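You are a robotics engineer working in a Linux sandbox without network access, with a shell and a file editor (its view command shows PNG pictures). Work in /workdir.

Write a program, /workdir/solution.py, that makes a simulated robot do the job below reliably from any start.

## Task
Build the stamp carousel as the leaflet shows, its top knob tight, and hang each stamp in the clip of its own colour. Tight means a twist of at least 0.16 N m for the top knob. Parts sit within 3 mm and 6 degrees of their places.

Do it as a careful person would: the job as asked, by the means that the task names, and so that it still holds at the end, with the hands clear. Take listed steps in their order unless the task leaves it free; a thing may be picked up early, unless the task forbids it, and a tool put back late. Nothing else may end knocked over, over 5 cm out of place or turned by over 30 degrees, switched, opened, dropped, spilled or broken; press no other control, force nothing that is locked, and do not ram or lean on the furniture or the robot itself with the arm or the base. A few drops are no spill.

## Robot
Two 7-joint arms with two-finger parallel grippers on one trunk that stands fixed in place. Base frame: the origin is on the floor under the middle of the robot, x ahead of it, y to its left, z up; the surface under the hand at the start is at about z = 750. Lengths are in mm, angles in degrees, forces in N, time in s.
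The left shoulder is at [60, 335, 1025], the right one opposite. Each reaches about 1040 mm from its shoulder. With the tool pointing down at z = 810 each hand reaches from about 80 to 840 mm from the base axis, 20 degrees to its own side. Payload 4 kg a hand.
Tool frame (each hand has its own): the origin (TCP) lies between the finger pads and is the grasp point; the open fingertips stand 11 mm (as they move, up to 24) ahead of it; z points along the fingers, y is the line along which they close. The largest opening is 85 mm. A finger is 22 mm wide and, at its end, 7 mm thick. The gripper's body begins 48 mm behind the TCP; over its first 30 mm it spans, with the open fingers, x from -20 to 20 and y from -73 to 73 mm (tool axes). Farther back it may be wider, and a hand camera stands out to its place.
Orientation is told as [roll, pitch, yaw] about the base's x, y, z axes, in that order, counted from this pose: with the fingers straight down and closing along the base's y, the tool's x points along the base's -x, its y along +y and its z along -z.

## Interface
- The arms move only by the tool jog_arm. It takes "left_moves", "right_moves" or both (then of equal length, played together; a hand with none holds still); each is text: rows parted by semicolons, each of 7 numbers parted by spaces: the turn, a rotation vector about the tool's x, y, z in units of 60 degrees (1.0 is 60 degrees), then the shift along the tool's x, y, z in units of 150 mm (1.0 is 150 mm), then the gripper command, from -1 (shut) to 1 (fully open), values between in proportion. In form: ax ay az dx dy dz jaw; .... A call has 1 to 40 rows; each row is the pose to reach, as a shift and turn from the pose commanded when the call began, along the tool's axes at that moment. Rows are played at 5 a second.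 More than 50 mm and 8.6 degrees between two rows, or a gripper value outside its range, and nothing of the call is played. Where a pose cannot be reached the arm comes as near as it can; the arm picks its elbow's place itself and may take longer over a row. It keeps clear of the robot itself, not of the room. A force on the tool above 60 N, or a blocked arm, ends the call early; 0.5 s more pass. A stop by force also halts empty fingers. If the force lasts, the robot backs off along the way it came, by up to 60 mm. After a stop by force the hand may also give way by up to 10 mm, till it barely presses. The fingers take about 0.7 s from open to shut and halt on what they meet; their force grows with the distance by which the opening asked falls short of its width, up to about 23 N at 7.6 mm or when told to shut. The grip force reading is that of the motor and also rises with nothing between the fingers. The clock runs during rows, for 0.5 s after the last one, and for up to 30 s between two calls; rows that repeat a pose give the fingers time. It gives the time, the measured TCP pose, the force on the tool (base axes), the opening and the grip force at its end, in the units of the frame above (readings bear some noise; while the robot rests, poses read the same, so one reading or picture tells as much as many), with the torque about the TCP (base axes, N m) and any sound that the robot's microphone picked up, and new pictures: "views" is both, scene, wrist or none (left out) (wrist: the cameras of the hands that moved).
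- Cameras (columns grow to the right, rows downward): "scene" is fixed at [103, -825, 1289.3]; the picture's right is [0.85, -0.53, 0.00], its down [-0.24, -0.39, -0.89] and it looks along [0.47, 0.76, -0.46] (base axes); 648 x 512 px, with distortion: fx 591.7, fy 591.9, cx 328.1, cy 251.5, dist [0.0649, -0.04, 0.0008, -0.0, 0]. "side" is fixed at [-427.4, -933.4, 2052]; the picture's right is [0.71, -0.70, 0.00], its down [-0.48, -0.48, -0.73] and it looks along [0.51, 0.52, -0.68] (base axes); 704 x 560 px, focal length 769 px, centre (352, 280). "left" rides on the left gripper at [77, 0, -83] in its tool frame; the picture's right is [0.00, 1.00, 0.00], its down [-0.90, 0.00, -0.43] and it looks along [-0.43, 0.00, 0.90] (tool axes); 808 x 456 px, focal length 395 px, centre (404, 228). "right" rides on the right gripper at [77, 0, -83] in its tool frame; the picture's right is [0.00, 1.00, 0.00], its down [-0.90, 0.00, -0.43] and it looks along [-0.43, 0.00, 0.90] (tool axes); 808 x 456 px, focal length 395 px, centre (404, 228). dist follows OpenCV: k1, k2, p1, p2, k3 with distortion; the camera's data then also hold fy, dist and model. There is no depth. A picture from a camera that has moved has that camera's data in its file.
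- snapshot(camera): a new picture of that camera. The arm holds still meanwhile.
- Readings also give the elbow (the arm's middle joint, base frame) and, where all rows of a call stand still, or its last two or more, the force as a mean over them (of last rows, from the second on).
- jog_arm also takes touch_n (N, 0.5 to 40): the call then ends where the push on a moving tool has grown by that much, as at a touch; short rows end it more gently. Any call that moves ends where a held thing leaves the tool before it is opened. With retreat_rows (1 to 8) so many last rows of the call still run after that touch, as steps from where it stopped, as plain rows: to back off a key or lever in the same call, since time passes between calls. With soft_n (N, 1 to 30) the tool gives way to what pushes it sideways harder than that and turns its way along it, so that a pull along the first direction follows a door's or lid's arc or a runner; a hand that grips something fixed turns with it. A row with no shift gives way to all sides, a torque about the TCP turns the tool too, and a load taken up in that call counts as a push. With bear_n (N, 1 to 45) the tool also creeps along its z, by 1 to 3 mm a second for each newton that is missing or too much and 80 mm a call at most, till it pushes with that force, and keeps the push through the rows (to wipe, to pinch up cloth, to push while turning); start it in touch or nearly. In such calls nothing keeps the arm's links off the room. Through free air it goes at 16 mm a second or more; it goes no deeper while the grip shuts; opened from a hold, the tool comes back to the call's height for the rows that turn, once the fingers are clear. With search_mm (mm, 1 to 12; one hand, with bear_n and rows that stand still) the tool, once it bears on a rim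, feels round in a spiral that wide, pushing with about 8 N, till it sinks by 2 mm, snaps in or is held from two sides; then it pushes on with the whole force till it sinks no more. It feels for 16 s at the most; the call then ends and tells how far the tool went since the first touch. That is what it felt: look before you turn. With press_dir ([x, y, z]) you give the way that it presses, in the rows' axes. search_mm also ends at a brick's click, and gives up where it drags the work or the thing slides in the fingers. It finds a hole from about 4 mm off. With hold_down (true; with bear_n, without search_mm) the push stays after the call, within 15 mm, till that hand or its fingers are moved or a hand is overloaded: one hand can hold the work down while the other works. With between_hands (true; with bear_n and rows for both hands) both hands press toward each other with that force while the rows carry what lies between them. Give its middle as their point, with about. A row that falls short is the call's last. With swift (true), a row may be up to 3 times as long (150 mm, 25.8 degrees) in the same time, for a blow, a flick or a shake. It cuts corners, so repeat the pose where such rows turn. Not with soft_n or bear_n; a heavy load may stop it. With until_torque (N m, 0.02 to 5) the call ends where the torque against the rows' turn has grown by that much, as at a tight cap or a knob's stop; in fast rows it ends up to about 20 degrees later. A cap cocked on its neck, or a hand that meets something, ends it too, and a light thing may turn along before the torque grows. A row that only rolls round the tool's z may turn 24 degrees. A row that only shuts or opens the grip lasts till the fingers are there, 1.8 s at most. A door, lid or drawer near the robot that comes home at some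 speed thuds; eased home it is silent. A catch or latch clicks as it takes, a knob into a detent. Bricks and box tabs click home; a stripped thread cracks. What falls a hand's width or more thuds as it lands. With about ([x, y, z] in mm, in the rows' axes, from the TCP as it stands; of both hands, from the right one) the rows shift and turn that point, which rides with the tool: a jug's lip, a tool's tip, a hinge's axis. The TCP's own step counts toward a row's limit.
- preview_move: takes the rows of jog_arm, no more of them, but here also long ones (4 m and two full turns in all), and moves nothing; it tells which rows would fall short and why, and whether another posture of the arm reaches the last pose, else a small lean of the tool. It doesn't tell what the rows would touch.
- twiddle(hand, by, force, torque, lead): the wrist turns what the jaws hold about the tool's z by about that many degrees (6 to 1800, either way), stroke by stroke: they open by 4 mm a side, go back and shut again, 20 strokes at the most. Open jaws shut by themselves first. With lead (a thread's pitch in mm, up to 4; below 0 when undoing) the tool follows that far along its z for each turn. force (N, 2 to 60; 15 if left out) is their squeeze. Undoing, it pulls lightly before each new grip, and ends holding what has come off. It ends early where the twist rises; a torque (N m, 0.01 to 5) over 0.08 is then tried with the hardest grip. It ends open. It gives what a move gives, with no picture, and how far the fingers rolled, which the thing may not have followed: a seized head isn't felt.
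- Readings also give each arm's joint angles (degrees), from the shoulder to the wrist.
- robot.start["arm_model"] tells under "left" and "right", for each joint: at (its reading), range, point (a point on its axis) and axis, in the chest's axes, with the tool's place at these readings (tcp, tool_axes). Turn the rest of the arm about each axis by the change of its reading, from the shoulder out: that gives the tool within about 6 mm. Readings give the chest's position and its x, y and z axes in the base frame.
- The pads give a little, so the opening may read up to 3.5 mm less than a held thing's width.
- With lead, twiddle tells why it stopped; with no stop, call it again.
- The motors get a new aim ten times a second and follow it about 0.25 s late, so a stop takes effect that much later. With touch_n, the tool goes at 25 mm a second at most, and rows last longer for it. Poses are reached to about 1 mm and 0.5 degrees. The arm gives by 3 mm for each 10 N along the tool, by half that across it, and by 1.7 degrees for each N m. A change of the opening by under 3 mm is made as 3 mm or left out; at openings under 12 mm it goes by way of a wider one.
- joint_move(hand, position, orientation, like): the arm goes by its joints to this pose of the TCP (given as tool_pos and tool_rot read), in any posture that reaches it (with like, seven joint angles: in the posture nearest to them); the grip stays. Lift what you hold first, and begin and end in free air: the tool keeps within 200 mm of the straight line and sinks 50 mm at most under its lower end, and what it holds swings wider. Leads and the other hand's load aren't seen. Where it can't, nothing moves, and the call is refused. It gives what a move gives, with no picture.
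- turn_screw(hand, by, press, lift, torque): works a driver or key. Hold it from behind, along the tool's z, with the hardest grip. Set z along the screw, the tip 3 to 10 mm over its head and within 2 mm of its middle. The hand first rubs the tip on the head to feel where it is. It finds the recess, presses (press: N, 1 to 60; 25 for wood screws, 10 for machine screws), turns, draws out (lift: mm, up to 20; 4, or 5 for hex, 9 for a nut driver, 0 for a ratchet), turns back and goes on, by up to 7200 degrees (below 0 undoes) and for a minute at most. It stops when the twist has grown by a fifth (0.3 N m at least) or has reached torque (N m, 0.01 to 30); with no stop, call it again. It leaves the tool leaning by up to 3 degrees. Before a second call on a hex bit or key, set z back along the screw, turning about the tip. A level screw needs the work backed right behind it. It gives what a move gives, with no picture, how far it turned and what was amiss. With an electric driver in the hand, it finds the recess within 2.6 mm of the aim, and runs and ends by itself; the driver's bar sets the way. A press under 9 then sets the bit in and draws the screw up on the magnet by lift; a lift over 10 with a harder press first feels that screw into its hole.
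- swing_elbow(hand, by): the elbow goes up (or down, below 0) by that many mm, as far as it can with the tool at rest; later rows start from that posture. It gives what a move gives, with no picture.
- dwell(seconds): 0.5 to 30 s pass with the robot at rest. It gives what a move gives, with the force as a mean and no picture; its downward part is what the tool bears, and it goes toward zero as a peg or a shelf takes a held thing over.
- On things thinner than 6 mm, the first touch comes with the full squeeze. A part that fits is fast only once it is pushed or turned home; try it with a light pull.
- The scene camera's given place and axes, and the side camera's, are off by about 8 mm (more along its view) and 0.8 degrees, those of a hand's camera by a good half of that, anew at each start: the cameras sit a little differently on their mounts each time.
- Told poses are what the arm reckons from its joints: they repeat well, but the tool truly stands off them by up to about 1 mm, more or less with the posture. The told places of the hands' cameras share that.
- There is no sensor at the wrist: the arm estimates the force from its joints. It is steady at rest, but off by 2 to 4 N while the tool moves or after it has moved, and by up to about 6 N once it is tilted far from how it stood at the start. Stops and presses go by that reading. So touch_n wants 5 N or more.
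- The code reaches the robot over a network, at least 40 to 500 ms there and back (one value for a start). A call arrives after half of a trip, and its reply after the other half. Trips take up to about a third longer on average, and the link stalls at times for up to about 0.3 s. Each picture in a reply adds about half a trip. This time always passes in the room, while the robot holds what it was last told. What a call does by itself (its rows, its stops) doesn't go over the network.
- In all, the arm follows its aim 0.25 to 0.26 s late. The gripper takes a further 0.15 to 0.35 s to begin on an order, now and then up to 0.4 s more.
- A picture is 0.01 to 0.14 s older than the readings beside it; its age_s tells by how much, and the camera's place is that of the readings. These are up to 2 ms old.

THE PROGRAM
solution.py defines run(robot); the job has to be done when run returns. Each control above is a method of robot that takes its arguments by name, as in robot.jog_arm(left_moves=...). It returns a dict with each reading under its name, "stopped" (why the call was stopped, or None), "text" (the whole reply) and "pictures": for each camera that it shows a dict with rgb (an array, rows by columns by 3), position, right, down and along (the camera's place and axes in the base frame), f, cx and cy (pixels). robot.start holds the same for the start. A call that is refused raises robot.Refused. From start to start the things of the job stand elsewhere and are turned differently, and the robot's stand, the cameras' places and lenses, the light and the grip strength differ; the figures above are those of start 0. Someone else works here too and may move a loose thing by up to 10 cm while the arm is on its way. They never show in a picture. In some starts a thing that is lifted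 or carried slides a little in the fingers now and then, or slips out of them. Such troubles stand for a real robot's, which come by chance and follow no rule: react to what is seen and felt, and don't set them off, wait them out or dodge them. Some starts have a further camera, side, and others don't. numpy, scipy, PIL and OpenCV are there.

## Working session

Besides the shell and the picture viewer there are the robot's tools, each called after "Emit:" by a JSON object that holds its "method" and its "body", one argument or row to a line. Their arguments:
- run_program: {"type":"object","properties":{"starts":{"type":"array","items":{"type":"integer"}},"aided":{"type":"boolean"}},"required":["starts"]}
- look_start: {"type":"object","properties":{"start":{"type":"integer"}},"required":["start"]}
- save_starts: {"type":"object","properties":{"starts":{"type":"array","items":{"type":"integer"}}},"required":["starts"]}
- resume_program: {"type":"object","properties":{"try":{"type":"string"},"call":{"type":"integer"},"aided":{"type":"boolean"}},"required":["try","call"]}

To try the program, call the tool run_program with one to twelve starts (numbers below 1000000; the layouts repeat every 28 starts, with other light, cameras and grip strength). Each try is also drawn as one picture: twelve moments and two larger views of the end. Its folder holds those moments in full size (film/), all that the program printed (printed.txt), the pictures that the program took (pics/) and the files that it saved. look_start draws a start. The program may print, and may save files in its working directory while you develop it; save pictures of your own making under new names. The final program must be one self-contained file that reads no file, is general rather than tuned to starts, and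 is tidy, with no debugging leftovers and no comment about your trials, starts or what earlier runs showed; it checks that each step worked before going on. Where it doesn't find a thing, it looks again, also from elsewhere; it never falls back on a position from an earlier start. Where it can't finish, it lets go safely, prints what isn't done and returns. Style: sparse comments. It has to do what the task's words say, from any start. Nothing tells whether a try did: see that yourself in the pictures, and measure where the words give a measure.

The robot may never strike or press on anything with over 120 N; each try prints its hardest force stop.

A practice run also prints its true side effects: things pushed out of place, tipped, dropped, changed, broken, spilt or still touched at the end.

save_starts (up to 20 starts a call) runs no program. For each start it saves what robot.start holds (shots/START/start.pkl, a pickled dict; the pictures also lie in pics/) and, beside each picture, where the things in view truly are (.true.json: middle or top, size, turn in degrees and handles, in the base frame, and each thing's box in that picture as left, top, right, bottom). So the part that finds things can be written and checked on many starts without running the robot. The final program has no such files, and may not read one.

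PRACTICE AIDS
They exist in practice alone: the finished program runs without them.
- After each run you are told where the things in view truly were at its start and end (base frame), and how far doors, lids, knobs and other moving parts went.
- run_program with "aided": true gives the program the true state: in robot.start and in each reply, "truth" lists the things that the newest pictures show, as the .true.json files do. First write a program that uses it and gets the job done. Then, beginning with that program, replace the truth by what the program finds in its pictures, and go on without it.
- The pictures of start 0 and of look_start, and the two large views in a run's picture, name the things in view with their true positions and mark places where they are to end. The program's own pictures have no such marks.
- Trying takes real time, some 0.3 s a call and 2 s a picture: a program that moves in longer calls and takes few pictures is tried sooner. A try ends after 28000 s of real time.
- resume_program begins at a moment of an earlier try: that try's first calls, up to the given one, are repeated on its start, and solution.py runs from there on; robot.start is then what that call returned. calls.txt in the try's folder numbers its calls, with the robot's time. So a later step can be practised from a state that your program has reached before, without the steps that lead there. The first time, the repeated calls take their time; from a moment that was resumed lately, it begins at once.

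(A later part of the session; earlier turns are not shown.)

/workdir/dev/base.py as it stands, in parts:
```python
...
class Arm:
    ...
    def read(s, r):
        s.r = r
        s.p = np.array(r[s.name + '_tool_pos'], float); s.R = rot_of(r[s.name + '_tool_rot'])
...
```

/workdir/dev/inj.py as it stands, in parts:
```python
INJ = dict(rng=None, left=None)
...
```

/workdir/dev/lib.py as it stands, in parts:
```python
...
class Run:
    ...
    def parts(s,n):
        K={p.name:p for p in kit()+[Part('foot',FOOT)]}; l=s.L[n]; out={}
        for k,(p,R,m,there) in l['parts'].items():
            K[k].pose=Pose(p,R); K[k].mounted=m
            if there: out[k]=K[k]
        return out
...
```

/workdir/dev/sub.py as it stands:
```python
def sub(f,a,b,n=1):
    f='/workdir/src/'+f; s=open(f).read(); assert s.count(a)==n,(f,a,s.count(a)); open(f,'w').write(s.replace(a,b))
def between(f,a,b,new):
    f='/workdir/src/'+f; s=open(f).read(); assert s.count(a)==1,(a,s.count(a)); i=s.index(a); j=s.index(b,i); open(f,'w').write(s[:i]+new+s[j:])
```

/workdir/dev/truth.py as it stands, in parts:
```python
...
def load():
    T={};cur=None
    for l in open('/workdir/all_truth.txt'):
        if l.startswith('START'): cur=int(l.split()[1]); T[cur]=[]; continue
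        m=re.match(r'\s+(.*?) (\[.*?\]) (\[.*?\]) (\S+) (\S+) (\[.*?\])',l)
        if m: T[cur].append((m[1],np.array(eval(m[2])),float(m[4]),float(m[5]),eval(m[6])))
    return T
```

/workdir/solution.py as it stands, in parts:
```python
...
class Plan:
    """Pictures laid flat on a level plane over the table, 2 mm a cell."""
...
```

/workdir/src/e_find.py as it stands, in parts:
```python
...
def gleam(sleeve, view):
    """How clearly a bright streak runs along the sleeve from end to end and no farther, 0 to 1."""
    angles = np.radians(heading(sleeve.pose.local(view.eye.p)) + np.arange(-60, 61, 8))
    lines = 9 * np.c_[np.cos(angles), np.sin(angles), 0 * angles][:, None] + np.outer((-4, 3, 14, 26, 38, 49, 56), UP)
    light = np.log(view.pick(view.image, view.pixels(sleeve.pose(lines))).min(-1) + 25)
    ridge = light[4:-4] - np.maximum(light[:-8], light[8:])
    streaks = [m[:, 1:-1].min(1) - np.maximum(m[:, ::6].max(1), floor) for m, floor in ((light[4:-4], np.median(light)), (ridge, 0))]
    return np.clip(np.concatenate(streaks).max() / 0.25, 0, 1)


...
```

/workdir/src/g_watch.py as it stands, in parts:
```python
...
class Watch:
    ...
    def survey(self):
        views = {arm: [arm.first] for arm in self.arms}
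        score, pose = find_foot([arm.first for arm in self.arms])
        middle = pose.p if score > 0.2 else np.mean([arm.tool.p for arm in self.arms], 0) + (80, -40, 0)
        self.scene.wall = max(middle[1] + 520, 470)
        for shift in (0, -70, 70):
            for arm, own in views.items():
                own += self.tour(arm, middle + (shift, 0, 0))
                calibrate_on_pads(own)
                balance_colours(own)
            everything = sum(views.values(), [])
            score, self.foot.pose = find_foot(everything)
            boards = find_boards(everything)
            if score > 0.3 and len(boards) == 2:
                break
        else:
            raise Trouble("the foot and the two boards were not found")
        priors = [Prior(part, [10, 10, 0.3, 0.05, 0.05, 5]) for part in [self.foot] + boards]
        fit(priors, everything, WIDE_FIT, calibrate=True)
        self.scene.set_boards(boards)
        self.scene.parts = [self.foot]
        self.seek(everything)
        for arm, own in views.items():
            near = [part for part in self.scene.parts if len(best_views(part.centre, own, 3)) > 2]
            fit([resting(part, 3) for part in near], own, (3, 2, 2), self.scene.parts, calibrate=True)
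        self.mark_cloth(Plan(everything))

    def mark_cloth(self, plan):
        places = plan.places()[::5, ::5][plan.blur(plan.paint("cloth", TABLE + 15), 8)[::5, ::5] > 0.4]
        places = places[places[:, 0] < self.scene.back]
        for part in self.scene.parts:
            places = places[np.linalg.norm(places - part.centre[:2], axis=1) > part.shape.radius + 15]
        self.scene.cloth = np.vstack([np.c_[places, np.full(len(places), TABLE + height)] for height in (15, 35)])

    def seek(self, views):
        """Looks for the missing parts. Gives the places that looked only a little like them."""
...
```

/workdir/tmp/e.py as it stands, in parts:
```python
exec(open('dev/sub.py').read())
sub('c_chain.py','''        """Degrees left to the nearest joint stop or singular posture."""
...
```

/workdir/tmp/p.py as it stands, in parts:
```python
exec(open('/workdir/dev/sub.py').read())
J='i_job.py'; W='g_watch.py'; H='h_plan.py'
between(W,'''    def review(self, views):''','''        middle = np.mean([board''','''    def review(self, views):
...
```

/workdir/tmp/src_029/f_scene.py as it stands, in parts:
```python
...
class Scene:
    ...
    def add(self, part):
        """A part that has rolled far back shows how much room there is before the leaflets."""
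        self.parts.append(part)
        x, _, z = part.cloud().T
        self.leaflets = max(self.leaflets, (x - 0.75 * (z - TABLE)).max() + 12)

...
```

```bash
cd /workdir && python - <<'E'
exec(open('dev/sub.py').read())
sub('e_find.py','''    ridge = light[4:-4] - np.maximum(light[:-8], light[8:])
    streaks = [m[:, 1:-1].min(1) - np.maximum(m[:, ::6].max(1), floor) for m, floor in ((light[4:-4], np.median(light)), (ridge, 0))]
''','''    measures = (light[4:-4], np.median(light)), (light[4:-4] - np.maximum(light[:-8], light[8:]), 0)
    streaks = [m[:, 1:-1].min(1) - np.maximum(m[:, ::6].max(1), floor) for m, floor in measures]
''')
E
cat dev/inj.py; cat tmp/opt.py; cat dev/build.sh; cat dev/dry.py; cat dev/t_drop.py
```

```text
INJ = dict(rng=None, left=None)
def _swing(self, goal, posture, _f=Arm.swing):
    job = ST["job"]
    if INJ["rng"] is None:
        r = INJ["rng"] = np.random.default_rng(int(abs(job.arms[0].first.tool.p).sum() * 10) + SEED)
        names = list(job.parts); w = np.array([1.0 if "stamp" in n else 2.0 for n in names])
        INJ["left"] = list(r.choice(names, DROPS, replace=False, p=w / w.sum())); log("INJ plan", INJ["left"])
    r = INJ["rng"]
    if self.held and self.held.name in INJ["left"] and across(goal.p - job.foot.pose.p) < 130:
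        t = r.uniform(0.05, 0.85); q = self.joints + t * (posture - self.joints); mid = self.chain.forward(q)[0]
        way = unit(goal.p - self.aim.p) * min(120, (1 - t) * np.linalg.norm(goal.p - self.aim.p))
        if _f(self, mid, q):
            INJ["left"].remove(self.held.name); part, self.held = self.held, None; self.opening = self.grip.width + 9
            self.play([mid + way * k / 8 for k in range(1, 9)]); part.pose = self.tool @ self.grip.pose
            log("INJ drop", part.name, "%.2f" % t, part.centre); raise Mishap("test drop of the " + part.name)
    return _f(self, goal, posture)
Arm.swing = _swing
SEED, DROPS = 3, 5
#!/bin/bash
cd /workdir; cat src/[a-y]_*.py "$@" > solution.py; python -c "compile(open('solution.py').read(),'s','exec')"
import sys
exec(open('/workdir/dev/lib.py').read())
class Fake:
    class Refused(Exception): pass
    def __init__(s, lay):
        s.start=pickle.load(open(f'shots/{lay}/start.pkl','rb')); s.arms={}; s.n=0; s.low=99
    def bind(s, job):
        s.job=job
        for a in job.arms: s.arms[a.name]=dict(arm=a,q=a.joints.copy(),pose=a.tool,w=85.)
    def reply(s,**k):
        r=dict(stopped=None,text='',time=s.n,**k); s.n+=1
        for n,a in s.arms.items():
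            r[n+'_joint angles']=a['q']; r[n+'_grip_width']=a['w']; r[n+'_ft_force']=np.zeros(3)
            r[n+'_tool_pos']=a['pose'].p-a['arm'].offsets[0]; r[n+'_tool_rot']=Rotation.from_matrix(a['pose'].R@DOWN).as_euler('xyz',degrees=True)
        return r
    def jog_arm(s,left_moves=None,right_moves=None,**k):
        a=s.arms['left' if left_moves else 'right']; P=a['pose']
        for row in (left_moves or right_moves).split(';'):
            x=np.array(row.split(),float); g=P@Pose(x[3:6]*150,turn(x[:3]*60)); q=a['arm'].chain.follow(a['q'],g)
            if q is None or a['arm'].chain.margin(q)<0: print('   FALLS SHORT',g.p,a['q']); break
            a['q'],a['pose']=q,g; a['w']=42.5*(x[6]+1) if x[6]>-0.99 else s.gw
        return s.reply()
    def joint_move(s,hand,position,orientation,like):
        a=s.arms[hand]; a['q']=np.array(like); a['pose']=Pose(position+a['arm'].offsets[0],Rotation.from_euler('xyz',orientation,degrees=True).as_matrix()@DOWN); return s.reply()
    def twiddle(s,hand,**k):
        s.arms[hand]['w']=44; r=s.reply(**{'fingers rolled':10}); r['stopped']='torque asked'; return r
def dry(lay,edit=None):
    rb=Fake(lay); job=Job(rb); rb.bind(job); P,B=load_found(lay); T0=time.time()
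    job.scene.set_boards(B); job.foot.pose=[p for p in P if p.name=='foot'][0].pose; job.scene.parts=[job.foot]
    for p in P:
        if p.name!='foot': job.parts[p.name].pose=p.pose; job.scene.parts.append(job.parts[p.name])
    if edit: edit(job)
    _pick=job.pick; out=[]
    def pick(part,route,grip):
        rb.gw=grip.width; out.append('%s%s/%s%s t%.0f c%.0f'%('' if grip.firm else 'DRAG ',part.name[:4]+part.name.split()[-1][0],route.arm.name[0],'' if lean(part.pose.R)<5 else ' L%.0f'%lean(part.pose.R),grip.tilt(),route.cost)); return _pick(part,route,grip)
    job.pick=pick
    def hold(arm,view): arm.held.pose=arm.tool@arm.grip.pose; return True
    job.check_hold=hold; job.check_carousel=lambda v:True; job.doubted=lambda v,p:[]; job.find_carousel=lambda:[]
    def seated(part,views): part.mounted=True; return True
    job.seen_seated=seated
    def hunt():
        for p in job.missing(): print('   hunt',p.name); job.scene.parts.append(p)
    job.hunt=hunt
    f0=job.foot.pose.p
    try: job.prepare(); job.build()
    except Trouble as t: print('  TROUBLE',t)
    job.finish(); print(lay,'%.0fs'%(time.time()-T0),'calls',rb.n,f0[:2].round(),job.foot.pose.p[:2].round(),job.undone(),'|',', '.join(out),flush=True)
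Arm.look=lambda s:None
def fit(*a,**k): pass
def agreement(*a,**k): return 1
if __name__=='__main__':
    for l in sys.argv[1:]: dry(int(l))
def mk(lay):
    rb=Fake(lay); job=Job(rb); rb.bind(job); P,B=load_found(lay)
    job.scene.set_boards(B); job.foot.pose=[p for p in P if p.name=='foot'][0].pose; job.scene.parts=[job.foot]
    for p in P:
        if p.name!='foot': job.parts[p.name].pose=p.pose; job.scene.parts.append(job.parts[p.name])
    job.site=job.foot.pose.p
    return job
import sys, copy, io, contextlib
src=open('/workdir/dev/dry.py').read().replace("if __name__=='__main__':","if 0:")
exec(src)
def rig(job,rb,out):
    _pick=job.pick
    def pick(part,route,grip):
        rb.gw=grip.width; out.append('%s%s/%s%s t%.0f'%('' if grip.firm else 'DRAG ',part.name[:4],route.arm.name[0],'' if lean(part.pose.R)<5 else ' L%.0f'%lean(part.pose.R),grip.tilt())); return _pick(part,route,grip)
    job.pick=pick
    def hold(arm,view): arm.held.pose=arm.tool@arm.grip.pose; return True
    job.check_hold=hold; job.check_carousel=lambda v:True; job.doubted=lambda v,p:[]; job.find_carousel=lambda:[]
    def seated(part,views):
        if part in job.scene.parts: part.mounted=True
        return part.mounted
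    job.seen_seated=seated
    def hunt():
        for p in job.missing(): job.scene.parts.append(p)
    job.hunt=hunt
    _rel=job.release
    def release(arm,back=45):
        p=_rel(arm,back)
        if is_wheel(p) and 45<lean(p.pose.R)<90: p.pose=stood_up(p.pose,p.pose.p); ground(job,p)
        return p
    job.release=release
def ground(job,part):
    pts=part.cloud(); z=TABLE-pts[:,2].min()
    for dz in np.arange(0,30,.5):
        q=pts+(z+dz)*UP
        if min(o.shape.gap(o.pose.local(q)).min() for o in job.scene.boards+[job.foot])>-.3: break
    part.pose=part.pose+(z+dz)*UP
def dropped(job,part,rng,lo,hi):
    for _ in range(200):
        r=rng.uniform(lo,hi); a=rng.uniform(0,360); h=rng.uniform(0,360)
        if part.shape is KNOB: l,s=rng.choice([0,68,68,68,180]),0
        elif part.shape is TUBE: l,s=90,0
        elif is_wheel(part): l,s=rng.choice([0,180,180]),0
        elif part.shape is LARGE_STAMP: l,s=93,rng.choice([90,270])
        else: l,s=89,rng.choice([0,90,180,270])
        R=yawed(h)@turn([0,l,0])@yawed(s); part.pose=Pose(job.foot.pose.p+r*toward(a)-R@part.shape.centre,R); ground(job,part)
        if lo<0:
            x,_,z=part.cloud().T; part.pose=part.pose+np.array([job.scene.back+hi-(x-.75*(z-TABLE)).max(),rng.uniform(-300,300),0]); ground(job,part); job.scene.parts.remove(part); job.scene.add(part); r,a=part.centre[:2]; h+=a
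        if job.scene.part_room(part,[o for o in job.scene.besides(part,job.foot)])>.5 and part.centre[2]<TABLE+36: return r,a,h
lay=int(sys.argv[1]); rng=np.random.default_rng(lay); N=int(sys.argv[3]); lo,hi=map(float,sys.argv[4:6])
for name in sys.argv[2].split(','):
  for k in range(N):
    rb=Fake(lay); job=Job(rb); rb.bind(job); P,B=load_found(lay)
    job.scene.set_boards(B); job.foot.pose=[p for p in P if p.name=='foot'][0].pose; job.scene.parts=[job.foot]
    for p in P:
        if p.name!='foot': job.parts[p.name].pose=p.pose; job.scene.parts.append(job.parts[p.name])
    job.choose_site(); job.foot.pose=Pose(job.site)
    order=['first sleeve','large wheel']+[c+' stamp' for c in LARGE_COLOURS]+['second sleeve','small wheel','knob']+[c+' stamp' for c in SMALL_COLOURS]
    name=[o for o in order if o.startswith(name)][0]; part=job.parts[name]
    for o in order[:order.index(name)]:
        p=job.parts[o]; p.pose=job.seat(p); p.mounted=True
        if o=='large wheel': p.pose=Pose(p.pose.p,yawed(rng.uniform(0,360)))
        if o=='small wheel': p.pose=Pose(p.pose.p,job.parts['large wheel'].pose.R@yawed(45))
    job.forget([p for p in job.in_the_way(job.site) if p is not part]); job.vain_hunts={p:1 for p in job.missing()}
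    for p in job.missing(): job.parts.pop(p.name) if not is_wheel(p) else None
    r,a,h=dropped(job,part,rng,lo,hi); out=[]; rig(job,rb,out); t=time.time(); l=lean(part.pose.R); z=part.centre[2]-TABLE
    f=io.StringIO()
    with contextlib.redirect_stdout(f):
        try: ok=job.mount(part)
        except Trouble as e: ok=str(e)
    print(lay,name[:6],'r%.0f a%.0f axis%.0f L%.0f z%.0f'%(r,a,wrap(h-a),l,z),'OK ' if ok is True else 'FAIL %s'%ok,'%.0fs'%(time.time()-t),', '.join(out),'|',set(f.getvalue().split('\n'))-{''} or '',flush=True)
```

```bash
cd /workdir && export OMP_NUM_THREADS=1 OPENBLAS_NUM_THREADS=1 && (python dev/dry.py 3 11 17 20 > tmp/d1.txt 2>&1 &) ; python dev/dry.py 21 23 26 0; sleep 5; cat tmp/d1.txt
cat > tmp/opt.py <<'E'
SEED, DROPS = 5, 5
INJ["rng"] = np.random.default_rng(int(time.time() * 1000) % 100000); INJ["left"] = ["large wheel", "large wheel", "small wheel", "small wheel", "second sleeve"]
E
dev/build.sh dev/dbg.py dev/inj.py tmp/opt.py
```

```text
21 19s calls 281 [ 429. -123.] [ 429. -123.] [] | yells/r L88 t-45 c0, firss/l t0 c0, largw/l L5 t0 c1, yells/r t0 c0, grees/r t0 c0, red s/l t0 c6, blues/l L11 t0 c7, secos/r L90 t-90 c2, secos/r L90 t-45 c1, secos/r t0 c0, smalw/r t0 c0, knobk/r t-25 c0, knobk/r t0 c0, purps/r t0 c1, teals/r t0 c0, orans/r t0 c0, pinks/r t0 c4
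23 16s calls 284 [604.  44.] [430.  45.] [] | footf/l t0 c0, firss/l t0 c0, largw/l L6 t0 c0, red s/l t0 c0, blues/l t0 c0, grees/l t0 c0, yells/l L12 t0 c0, secos/r L90 t58 c0, secos/r t0 c0, smalw/r t0 c0, knobk/r L68 t-45 c0, knobk/r t0 c0, teals/r t0 c1, orans/r t0 c2, pinks/r t0 c2, purps/r L92 t90 c0, purps/r L90 t58 c1, purps/r t0 c0
26 16s calls 267 [546.  31.] [460.  30.] [] | footf/l t0 c0, firss/l t0 c0, largw/l t0 c0, red s/l t0 c3, grees/l t0 c3, yells/l t0 c0, blues/l L18 t25 c0, blues/l t0 c0, secos/l L90 t90 c0, secos/l L90 t58 c0, secos/l t0 c0, smalw/r t0 c0, knobk/r t0 c0, purps/r t0 c0, pinks/r t0 c0, orans/r t0 c0, teals/l t0 c0
0 23s calls 319 [591. -54.] [475.  -0.] [] | footf/r t0 c0, firss/r t0 c0, largw/l L5 t0 c0, blues/l t0 c0, red s/l t0 c0, yells/l t0 c0, secos/l t0 c2, grees/l L92 t-115 c0, grees/l L90 t45 c0, grees/l t0 c0, secos/l t0 c0, smalw/r t0 c0, knobk/r L180 t-125 c0, knobk/r L90 t58 c0, knobk/r t0 c0, orans/r t0 c0, purps/r t0 c0, teals/r t0 c1, pinks/r L92 t58 c0, pinks/r t0 c0
3 15s calls 293 [461.  21.] [461.  21.] [] | blues/l L87 t-90 c0, secos/l L91 t90 c0, firss/r t0 c0, largw/l L6 t0 c0, grees/l t0 c0, red s/l t0 c3, yells/l t0 c0, blues/l L90 t58 c0, blues/l t0 c0, secos/l L90 t45 c0, secos/l t0 c0, smalw/r t0 c0, knobk/r t0 c8, orans/r t0 c2, purps/r t0 c0, pinks/r t0 c2, teals/r L92 t58 c0, teals/r t0 c0
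11 18s calls 314 [624. -41.] [475.  -0.] [] | grees/l L88 t-90 c0, grees/l L90 t-45 c0, footf/r t0 c0, firss/r t0 c0, largw/l L6 t0 c0, grees/l t0 c0, blues/l t0 c0, red s/l t0 c0, yells/l L88 t45 c1, yells/l t0 c0, secos/l L90 t58 c0, secos/l t0 c0, smalw/r t0 c0, knobk/r t0 c0, purps/r t0 c1, orans/r t0 c0, teals/r t0 c2, pinks/r L91 t-90 c0, pinks/r L90 t-45 c0, pinks/r t0 c0
17 16s calls 307 [ 496. -139.] [ 430. -120.] [] | teals/r L92 t-45 c0, footf/r t0 c0, firss/r t0 c0, largw/l t0 c0, red s/l t0 c0, yells/l t0 c0, blues/r L11 t0 c0, grees/l L93 t90 c0, grees/l L90 t-58 c0, grees/r t0 c0, secos/l L90 t90 c0, secos/l L90 t58 c0, secos/l t0 c0, smalw/r t0 c0, knobk/r t0 c0, teals/r t0 c0, purps/r t0 c4, pinks/r t0 c5, orans/r t0 c3
20 15s calls 345 [525.  -8.] [525.  -8.] [] | red s/l L93 t58 c0, firss/r t0 c4, largw/l t0 c0, red s/r t0 c0, grees/l t0 c1, blues/l t0 c0, yells/r L87 t58 c1, yells/l t0 c0, secos/l L90 t58 c0, secos/l t0 c0, smalw/r t0 c0, knobk/r t0 c0, pinks/r t0 c0, orans/r L91 t-115 c0, orans/r L90 t-58 c0, orans/r t0 c0, teals/r L92 t-115 c0, teals/r L90 t45 c0, teals/r t0 c0, purps/r L92 t45 c0, purps/r t0 c0
```

Emit:
{"method": "run_program", "body": {
  "starts": [63,66,69,76],
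  "aided": true
}}

```text
start 63: the program ran to its end; ended at 1490 s after 737 calls; force stops 0; side effects: none; picture: runs/030_start63/film.png
truly, at the start (base frame, mm): carousel foot middle [566.0, 30.0, 834.0], turned -15.0 degrees; spindle sleeve middle [630.0, 166.0, 784.0], turned 97.0 degrees; large clip wheel middle [582.0, 354.0, 766.0], turned 38.0 degrees; red handled stamp middle [438.0, 136.0, 785.0], turned -57.0 degrees; yellow handled stamp middle [392.0, 403.0, 762.0], turned -171.0 degrees; green handled stamp middle [541.0, 108.0, 767.0], turned -160.0 degrees; blue handled stamp middle [375.0, 270.0, 784.0], turned 146.0 degrees; spindle sleeve middle [358.0, -165.0, 776.0], turned 118.0 degrees; small clip wheel middle [447.0, -326.0, 766.0], turned -150.0 degrees; pink handled stamp middle [456.0, -221.0, 783.0], turned 13.0 degrees; orange handled stamp middle [490.0, -167.0, 783.0], turned -68.0 degrees; teal handled stamp middle [573.0, -146.0, 783.0], turned -85.0 degrees; purple handled stamp middle [417.0, -159.0, 783.0], turned -64.0 degrees; top knob middle [636.0, -145.0, 772.0], turned 158.0 degrees; small stamp board middle [551.0, -232.0, 754.0], turned -76.0 degrees; large stamp board middle [536.0, 264.0, 754.0], turned -86.0 degrees
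truly, at the end (base frame, mm): carousel foot middle [421.0, -39.0, 834.0], turned -15.0 degrees; spindle sleeve middle [421.0, -39.0, 863.0], turned 92.0 degrees; large clip wheel middle [421.0, -39.0, 828.0], turned -15.0 degrees; red handled stamp middle [483.0, -55.0, 814.0], turned 77.0 degrees; yellow handled stamp middle [438.0, 23.0, 814.0], turned 166.0 degrees; green handled stamp middle [359.0, -22.0, 814.0], turned -106.0 degrees; blue handled stamp middle [405.0, -101.0, 814.0], turned -14.0 degrees; spindle sleeve middle [421.0, -39.0, 794.0], turned -149.0 degrees; small clip wheel middle [421.0, -39.0, 897.0], turned 31.0 degrees; pink handled stamp middle [456.0, -19.0, 887.0], turned 30.0 degrees; orange handled stamp middle [401.0, -6.0, 887.0], turned 122.0 degrees; teal handled stamp middle [387.0, -60.0, 887.0], turned -59.0 degrees; purple handled stamp middle [442.0, -74.0, 887.0], turned 122.0 degrees; top knob middle [421.0, -39.0, 921.0], turned 147.0 degrees; large stamp board middle [536.0, 264.0, 754.0], turned -86.0 degrees; small stamp board middle [551.0, -232.0, 754.0], turned -76.0 degrees
the carousel was not seen in its place
test drop of the large wheel
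test drop of the large wheel
the green stamp slipped out of the fingers
the second sleeve slipped out of the fingers
test drop of the second sleeve
test drop of the small wheel
test drop of the small wheel
the way for the orange stamp has changed
The carousel is built and all stamps hang.

start 66: the program ran to its end; ended at 1629 s after 614 calls; force stops 0; side effects: none; picture: runs/030_start66/film.png
truly, at the start (base frame, mm): carousel foot middle [637.0, -82.0, 834.0], turned -124.0 degrees; spindle sleeve middle [475.0, 94.0, 776.0], turned 148.0 degrees; large clip wheel middle [597.0, 292.0, 766.0], turned -103.0 degrees; red handled stamp middle [408.0, 318.0, 786.0], turned 149.0 degrees; yellow handled stamp middle [353.0, 119.0, 780.0], turned -124.0 degrees; green handled stamp middle [455.0, 197.0, 788.0], turned 65.0 degrees; blue handled stamp middle [605.0, 100.0, 762.0], turned -2.0 degrees; spindle sleeve middle [452.0, -242.0, 784.0], turned -174.0 degrees; small clip wheel middle [646.0, -347.0, 766.0], turned -99.0 degrees; pink handled stamp middle [558.0, -336.0, 783.0], turned 48.0 degrees; orange handled stamp middle [472.0, -382.0, 783.0], turned 122.0 degrees; teal handled stamp middle [423.0, -199.0, 783.0], turned 109.0 degrees; purple handled stamp middle [351.0, -325.0, 775.0], turned 175.0 degrees; top knob middle [611.0, -209.0, 772.0], turned -80.0 degrees; small stamp board middle [505.0, -301.0, 754.0], turned -90.0 degrees; large stamp board middle [562.0, 242.0, 754.0], turned -85.0 degrees
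truly, at the end (base frame, mm): carousel foot middle [463.0, -16.0, 834.0], turned -134.0 degrees; spindle sleeve middle [463.0, -16.0, 794.0], turned 19.0 degrees; large clip wheel middle [463.0, -15.0, 828.0], turned 136.0 degrees; red handled stamp middle [417.0, 29.0, 814.0], turned -134.0 degrees; yellow handled stamp middle [418.0, -61.0, 814.0], turned -42.0 degrees; green handled stamp middle [509.0, -60.0, 814.0], turned 45.0 degrees; blue handled stamp middle [507.0, 31.0, 814.0], turned 135.0 degrees; spindle sleeve middle [463.0, -16.0, 863.0], turned -5.0 degrees; small clip wheel middle [463.0, -16.0, 897.0], turned -179.0 degrees; pink handled stamp middle [422.0, -17.0, 887.0], turned 2.0 degrees; orange handled stamp middle [464.0, -56.0, 887.0], turned 2.0 degrees; teal handled stamp middle [503.0, -15.0, 887.0], turned 89.0 degrees; purple handled stamp middle [462.0, 25.0, 887.0], turned -179.0 degrees; top knob middle [463.0, -16.0, 921.0], turned 40.0 degrees; small stamp board middle [505.0, -301.0, 754.0], turned -90.0 degrees; large stamp board middle [562.0, 242.0, 754.0], turned -85.0 degrees
test drop of the large wheel
test drop of the large wheel
the way for the red stamp has changed
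the blue stamp slipped out of the fingers
test drop of the second sleeve
test drop of the small wheel
test drop of the small wheel
The carousel is built and all stamps hang.

start 69: the program ran to its end; ended at 1617 s after 640 calls; force stops 0; side effects: none; picture: runs/030_start69/film.png
truly, at the start (base frame, mm): carousel foot middle [429.0, 19.0, 834.0], turned -164.0 degrees; spindle sleeve middle [439.0, 164.0, 784.0], turned 96.0 degrees; large clip wheel middle [516.0, 361.0, 766.0], turned -6.0 degrees; red handled stamp middle [283.0, 416.0, 762.0], turned -8.0 degrees; yellow handled stamp middle [370.0, 204.0, 788.0], turned -90.0 degrees; green handled stamp middle [356.0, 108.0, 762.0], turned -163.0 degrees; blue handled stamp middle [517.0, 146.0, 780.0], turned 179.0 degrees; spindle sleeve middle [506.0, -147.0, 776.0], turned 120.0 degrees; small clip wheel middle [541.0, -319.0, 766.0], turned 93.0 degrees; pink handled stamp middle [330.0, -161.0, 783.0], turned 134.0 degrees; orange handled stamp middle [301.0, -282.0, 783.0], turned 90.0 degrees; teal handled stamp middle [441.0, -257.0, 783.0], turned 47.0 degrees; purple handled stamp middle [432.0, -349.0, 783.0], turned 130.0 degrees; top knob middle [307.0, -217.0, 772.0], turned -64.0 degrees; small stamp board middle [424.0, -260.0, 754.0], turned -91.0 degrees; large stamp board middle [385.0, 261.0, 754.0], turned -88.0 degrees
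truly, at the end (base frame, mm): carousel foot middle [428.0, 19.0, 834.0], turned -168.0 degrees; spindle sleeve middle [428.0, 19.0, 794.0], turned -18.0 degrees; large clip wheel middle [428.0, 20.0, 828.0], turned -52.0 degrees; red handled stamp middle [467.0, -31.0, 814.0], turned 39.0 degrees; yellow handled stamp middle [478.0, 59.0, 814.0], turned 129.0 degrees; green handled stamp middle [388.0, 71.0, 814.0], turned -138.0 degrees; blue handled stamp middle [377.0, -20.0, 814.0], turned -53.0 degrees; spindle sleeve middle [428.0, 19.0, 863.0], turned -39.0 degrees; small clip wheel middle [428.0, 19.0, 897.0], turned -5.0 degrees; pink handled stamp middle [468.0, 16.0, 887.0], turned -95.0 degrees; orange handled stamp middle [431.0, 59.0, 887.0], turned 85.0 degrees; teal handled stamp middle [388.0, 23.0, 887.0], turned -5.0 degrees; purple handled stamp middle [424.0, -20.0, 887.0], turned -5.0 degrees; top knob middle [428.0, 19.0, 921.0], turned 150.0 degrees; large stamp board middle [385.0, 261.0, 754.0], turned -88.0 degrees; small stamp board middle [424.0, -260.0, 754.0], turned -91.0 degrees
test drop of the large wheel
test drop of the large wheel
test drop of the second sleeve
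test drop of the small wheel
test drop of the small wheel
The carousel is built and all stamps hang.

start 76: the program ran to its end; ended at 2064 s after 1035 calls; force stops 0; side effects: none; picture: runs/030_start76/film.png
truly, at the start (base frame, mm): carousel foot middle [526.0, -8.0, 834.0], turned 154.0 degrees; spindle sleeve middle [433.0, 133.0, 758.0], turned -13.0 degrees; large clip wheel middle [571.0, 317.0, 766.0], turned -107.0 degrees; red handled stamp middle [484.0, 121.0, 764.0], turned 122.0 degrees; yellow handled stamp middle [284.0, 159.0, 762.0], turned 125.0 degrees; green handled stamp middle [376.0, 281.0, 788.0], turned -54.0 degrees; blue handled stamp middle [482.0, 213.0, 788.0], turned -98.0 degrees; spindle sleeve middle [337.0, -387.0, 776.0], turned -170.0 degrees; small clip wheel middle [585.0, -260.0, 766.0], turned -13.0 degrees; pink handled stamp middle [443.0, -156.0, 783.0], turned -134.0 degrees; orange handled stamp middle [310.0, -285.0, 762.0], turned -7.0 degrees; teal handled stamp middle [330.0, -184.0, 762.0], turned -97.0 degrees; purple handled stamp middle [362.0, -378.0, 762.0], turned -19.0 degrees; top knob middle [438.0, -312.0, 772.0], turned -94.0 degrees; small stamp board middle [501.0, -262.0, 754.0], turned -101.0 degrees; large stamp board middle [455.0, 271.0, 754.0], turned -103.0 degrees
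truly, at the end (base frame, mm): carousel foot middle [527.0, -8.0, 834.0], turned 155.0 degrees; spindle sleeve middle [527.0, -8.0, 863.0], turned 157.0 degrees; large clip wheel middle [527.0, -8.0, 828.0], turned -45.0 degrees; red handled stamp middle [573.0, -54.0, 814.0], turned 46.0 degrees; yellow handled stamp middle [572.0, 37.0, 814.0], turned 133.0 degrees; green handled stamp middle [482.0, 37.0, 814.0], turned -137.0 degrees; blue handled stamp middle [482.0, -53.0, 814.0], turned -46.0 degrees; spindle sleeve middle [526.0, -8.0, 794.0], turned -180.0 degrees; small clip wheel middle [526.0, -8.0, 897.0], turned -3.0 degrees; pink handled stamp middle [567.0, -10.0, 887.0], turned -3.0 degrees; orange handled stamp middle [529.0, 34.0, 887.0], turned 83.0 degrees; teal handled stamp middle [486.0, -6.0, 887.0], turned -93.0 degrees; purple handled stamp middle [525.0, -47.0, 887.0], turned 176.0 degrees; top knob middle [527.0, -8.0, 921.0], turned 179.0 degrees; large stamp board middle [455.0, 271.0, 754.0], turned -103.0 degrees; small stamp board middle [501.0, -262.0, 754.0], turned -101.0 degrees
test drop of the large wheel
test drop of the large wheel
the large wheel slipped out of the fingers
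the way for the green stamp has changed
the red stamp slipped out of the fingers
the yellow stamp is no longer where it was
the yellow stamp slipped out of the fingers
test drop of the second sleeve
test drop of the small wheel
test drop of the small wheel
the way for the teal stamp has changed
The carousel is built and all stamps hang.
```

```bash
cd /workdir && python - <<'E'
import json,glob
for s in (0,3,7,20):
    seen=set()
    for f in glob.glob(f'shots/{s}/pics/*.true.json'):
        J=json.load(open(f))
        for t in J['things']:
            if 'sleeve' in t['name'] or 'foot' in t['name']:
                k=json.dumps({a:b for a,b in t.items() if a!='box'})
                if k not in seen: seen.add(k); print(s,k)
        if not seen is None and f.endswith('scene.true.json'): print([k for k in J if k!='things'], sorted({t['name'] for t in J['things']}))
E
ls start0/pics runs/030_start63
```

```text
0 {"name": "carousel foot", "centre": [591.0, -53.0, 834.0], "size": [120.0, 120.0, 168.0], "yaw": -104.0, "tilt": 0, "foot_top_z": [750.0, 917.0]}
0 {"name": "spindle sleeve", "centre": [358.0, 211.0, 776.0], "size": [18.0, 18.0, 52.0], "yaw": -99.0, "tilt": 0, "foot_top_z": [750.0, 802.0]}
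0 {"name": "spindle sleeve", "centre": [602.0, -256.0, 784.0], "size": [18.0, 18.0, 52.0], "yaw": 86.0, "tilt": 0, "foot_top_z": [758.0, 810.0]}
['time_s'] ['blue handled stamp', 'carousel foot', 'green handled stamp', 'large clip wheel', 'large stamp board', 'orange handled stamp', 'pink handled stamp', 'purple handled stamp', 'red handled stamp', 'small clip wheel', 'small stamp board', 'spindle sleeve', 'teal handled stamp', 'top knob', 'yellow handled stamp']
3 {"name": "carousel foot", "centre": [462.0, 19.0, 834.0], "size": [120.0, 120.0, 168.0], "yaw": 14.0, "tilt": 0, "foot_top_z": [750.0, 917.0]}
3 {"name": "spindle sleeve", "centre": [491.0, 117.0, 758.0], "size": [18.0, 18.0, 52.0], "yaw": -3.0, "tilt": 90, "foot_top_z": [747.0, 770.0]}
3 {"name": "spindle sleeve", "centre": [426.0, -165.0, 784.0], "size": [18.0, 18.0, 52.0], "yaw": -93.0, "tilt": 0, "foot_top_z": [758.0, 810.0]}
['time_s'] ['blue handled stamp', 'carousel foot', 'green handled stamp', 'large clip wheel', 'large stamp board', 'orange handled stamp', 'pink handled stamp', 'purple handled stamp', 'red handled stamp', 'small clip wheel', 'small stamp board', 'spindle sleeve', 'teal handled stamp', 'top knob', 'yellow handled stamp']
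7 {"name": "carousel foot", "centre": [566.0, 30.0, 834.0], "size": [120.0, 120.0, 168.0], "yaw": -15.0, "tilt": 0, "foot_top_z": [750.0, 917.0]}
7 {"name": "spindle sleeve", "centre": [630.0, 166.0, 784.0], "size": [18.0, 18.0, 52.0], "yaw": 97.0, "tilt": 0, "foot_top_z": [758.0, 810.0]}
7 {"name": "spindle sleeve", "centre": [358.0, -166.0, 776.0], "size": [18.0, 18.0, 52.0], "yaw": 118.0, "tilt": 0, "foot_top_z": [750.0, 802.0]}
['time_s'] ['blue handled stamp', 'carousel foot', 'green handled stamp', 'large clip wheel', 'large stamp board', 'orange handled stamp', 'pink handled stamp', 'purple handled stamp', 'red handled stamp', 'small clip wheel', 'small stamp board', 'spindle sleeve', 'teal handled stamp', 'top knob', 'yellow handled stamp']
20 {"name": "carousel foot", "centre": [526.0, -8.0, 834.0], "size": [120.0, 120.0, 168.0], "yaw": 154.0, "tilt": 0, "foot_top_z": [750.0, 917.0]}
20 {"name": "spindle sleeve", "centre": [433.0, 133.0, 758.0], "size": [18.0, 18.0, 52.0], "yaw": -13.0, "tilt": 90, "foot_top_z": [747.0, 770.0]}
20 {"name": "spindle sleeve", "centre": [337.0, -387.0, 776.0], "size": [18.0, 18.0, 52.0], "yaw": -170.0, "tilt": 0, "foot_top_z": [750.0, 802.0]}
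['time_s'] ['blue handled stamp', 'carousel foot', 'green handled stamp', 'large clip wheel', 'large stamp board', 'orange handled stamp', 'pink handled stamp', 'purple handled stamp', 'red handled stamp', 'small clip wheel', 'small stamp board', 'spindle sleeve', 'teal handled stamp', 'top knob', 'yellow handled stamp']
runs/030_start63:
calls.txt
film
film.png
fits0.png
fits1.png
fits2.png
fits3.png
log.txt
looks.pkl
pics
printed.txt
solution.py

start0/pics:
000_left.json
000_left.png
000_right.json
000_right.png
000_scene.json
000_scene.png
000_side.json
000_side.png
```

View /workdir/runs/030_start63/film.png

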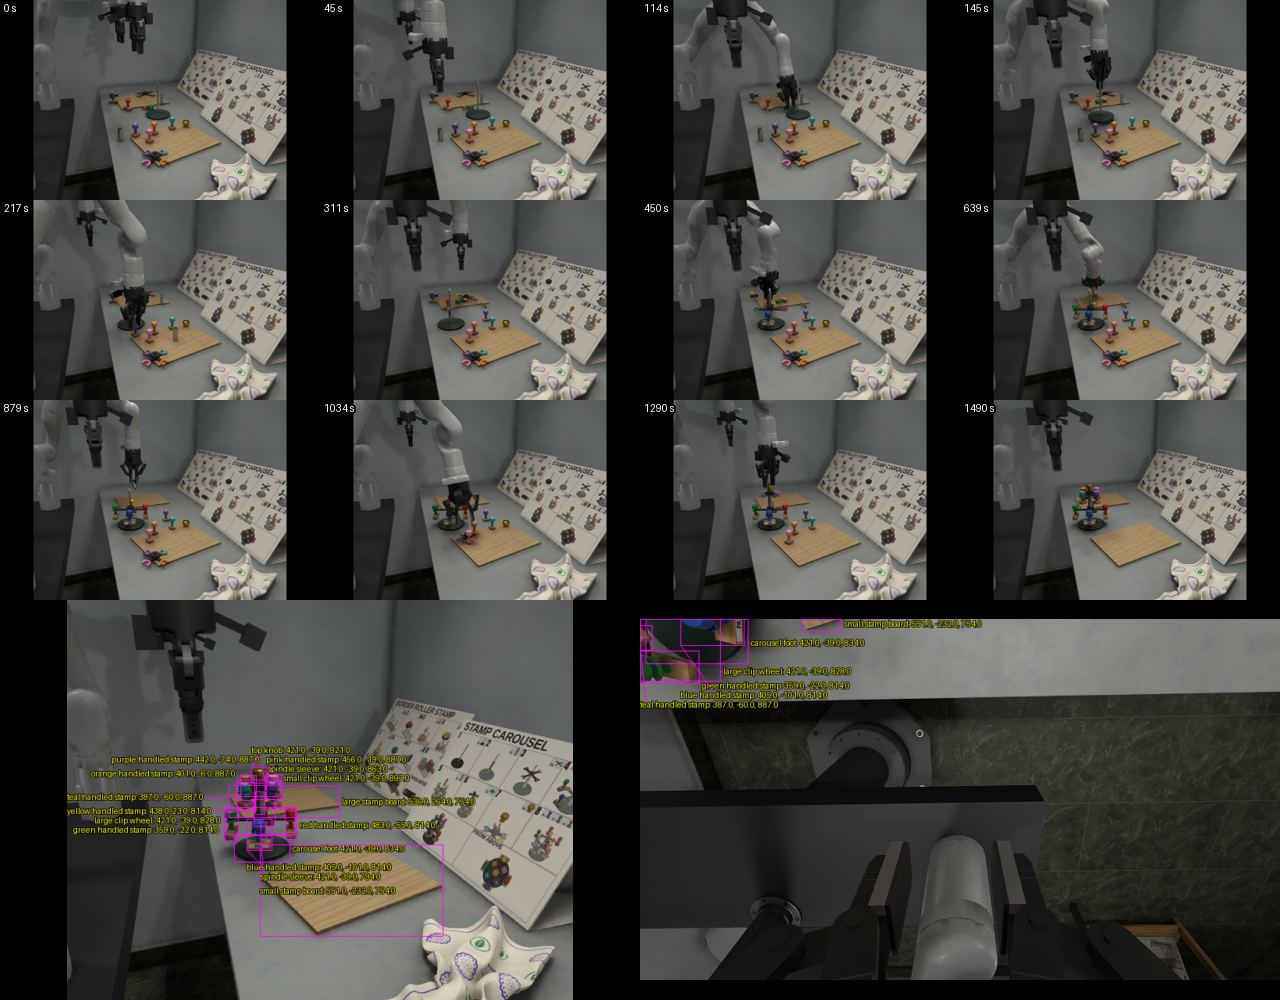

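```bash
cd /workdir && python - <<'E'
exec(open('dev/sub.py').read())
sub('g_watch.py','''        self.mark_cloth(Plan(everything))
''','''        self.mark_cloth(Plan(everything))
        self.sort_sleeves()

    def sort_sleeves(self):
        """The sleeve that lies on the large wheel's side goes under that wheel."""
        first, second, wheel = (self.parts[name] for name in ("first sleeve", "second sleeve", "large wheel"))
        if all(part in self.scene.parts for part in (first, second, wheel)):
            if abs(first.centre - wheel.centre)[1] > abs(second.centre - wheel.centre)[1]:
                first.pose, second.pose = second.pose, first.pose
''')
E
dev/build.sh && awk 'length>130{print FILENAME": "FNR": "length}' src/*.py; python - <<'E'
import ast,re,collections
s=open('/workdir/solution.py').read(); t=ast.parse(s)
names=collections.Counter()
for n in ast.walk(t):
    if isinstance(n,ast.Name) and isinstance(n.ctx,ast.Load): names[n.id]+=1
    if isinstance(n,ast.Attribute) and isinstance(n.ctx,ast.Load): names[n.attr]+=1
for n in ast.walk(t):
    if isinstance(n,(ast.FunctionDef,ast.ClassDef)) and not names[n.name] and not n.name.startswith('__'): print('unused def',n.name)
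    if isinstance(n,ast.Attribute) and isinstance(n.ctx,ast.Store) and not names[n.attr]: print('unused attr',n.attr,n.lineno)
    if isinstance(n,ast.FunctionDef):
        loads={m.id for m in ast.walk(n) if isinstance(m,ast.Name) and isinstance(m.ctx,ast.Load)}
        for m in ast.walk(n):
            if isinstance(m,ast.Name) and isinstance(m.ctx,ast.Store) and m.id not in loads and m.id!='_': print('unused var',n.name,m.id,m.lineno)
        for a in n.args.args:
            if a.arg not in loads and a.arg not in('self','_'): print('unused arg',n.name,a.arg)
for n in t.body:
    if isinstance(n,ast.Assign):
        for m in ast.walk(n):
            if isinstance(m,ast.Name) and isinstance(m.ctx,ast.Store) and not names[m.id]: print('unused const',m.id)
print(len(s.splitlines()))
E
grep -n '#' solution.py | grep -v '"#' 
```

```text
unused var knob_guesses k 863
unused arg knob_guesses part
unused arg sleeve_guesses part
unused def run
2318
284:# Where the pads may close on a part: height on its axis, radius there, and how far the fingertips reach past.
379:# Hue and its spread, least and most saturation, least and most brightness against the table's grey.
887:    # A lying sleeve shows a bright streak between darker flanks.
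954:            # The leaflets' pictures can mislead, and a single view cannot tell how far off a thing is.
1091:    # A part that lies low is taken with the pads' lower corners.
1548:            # A pose gains nothing by hiding edges, and large swings are unlikely.
1634:        # An empty clip looks a little like its stamp in a single view.
1645:# Slants at which a part is put down. An upturned wheel is set on edge, so that it tips over the right way up.
1652:    # After a mishap the costs get a random part, up to unrest, so that the next try differs.
```

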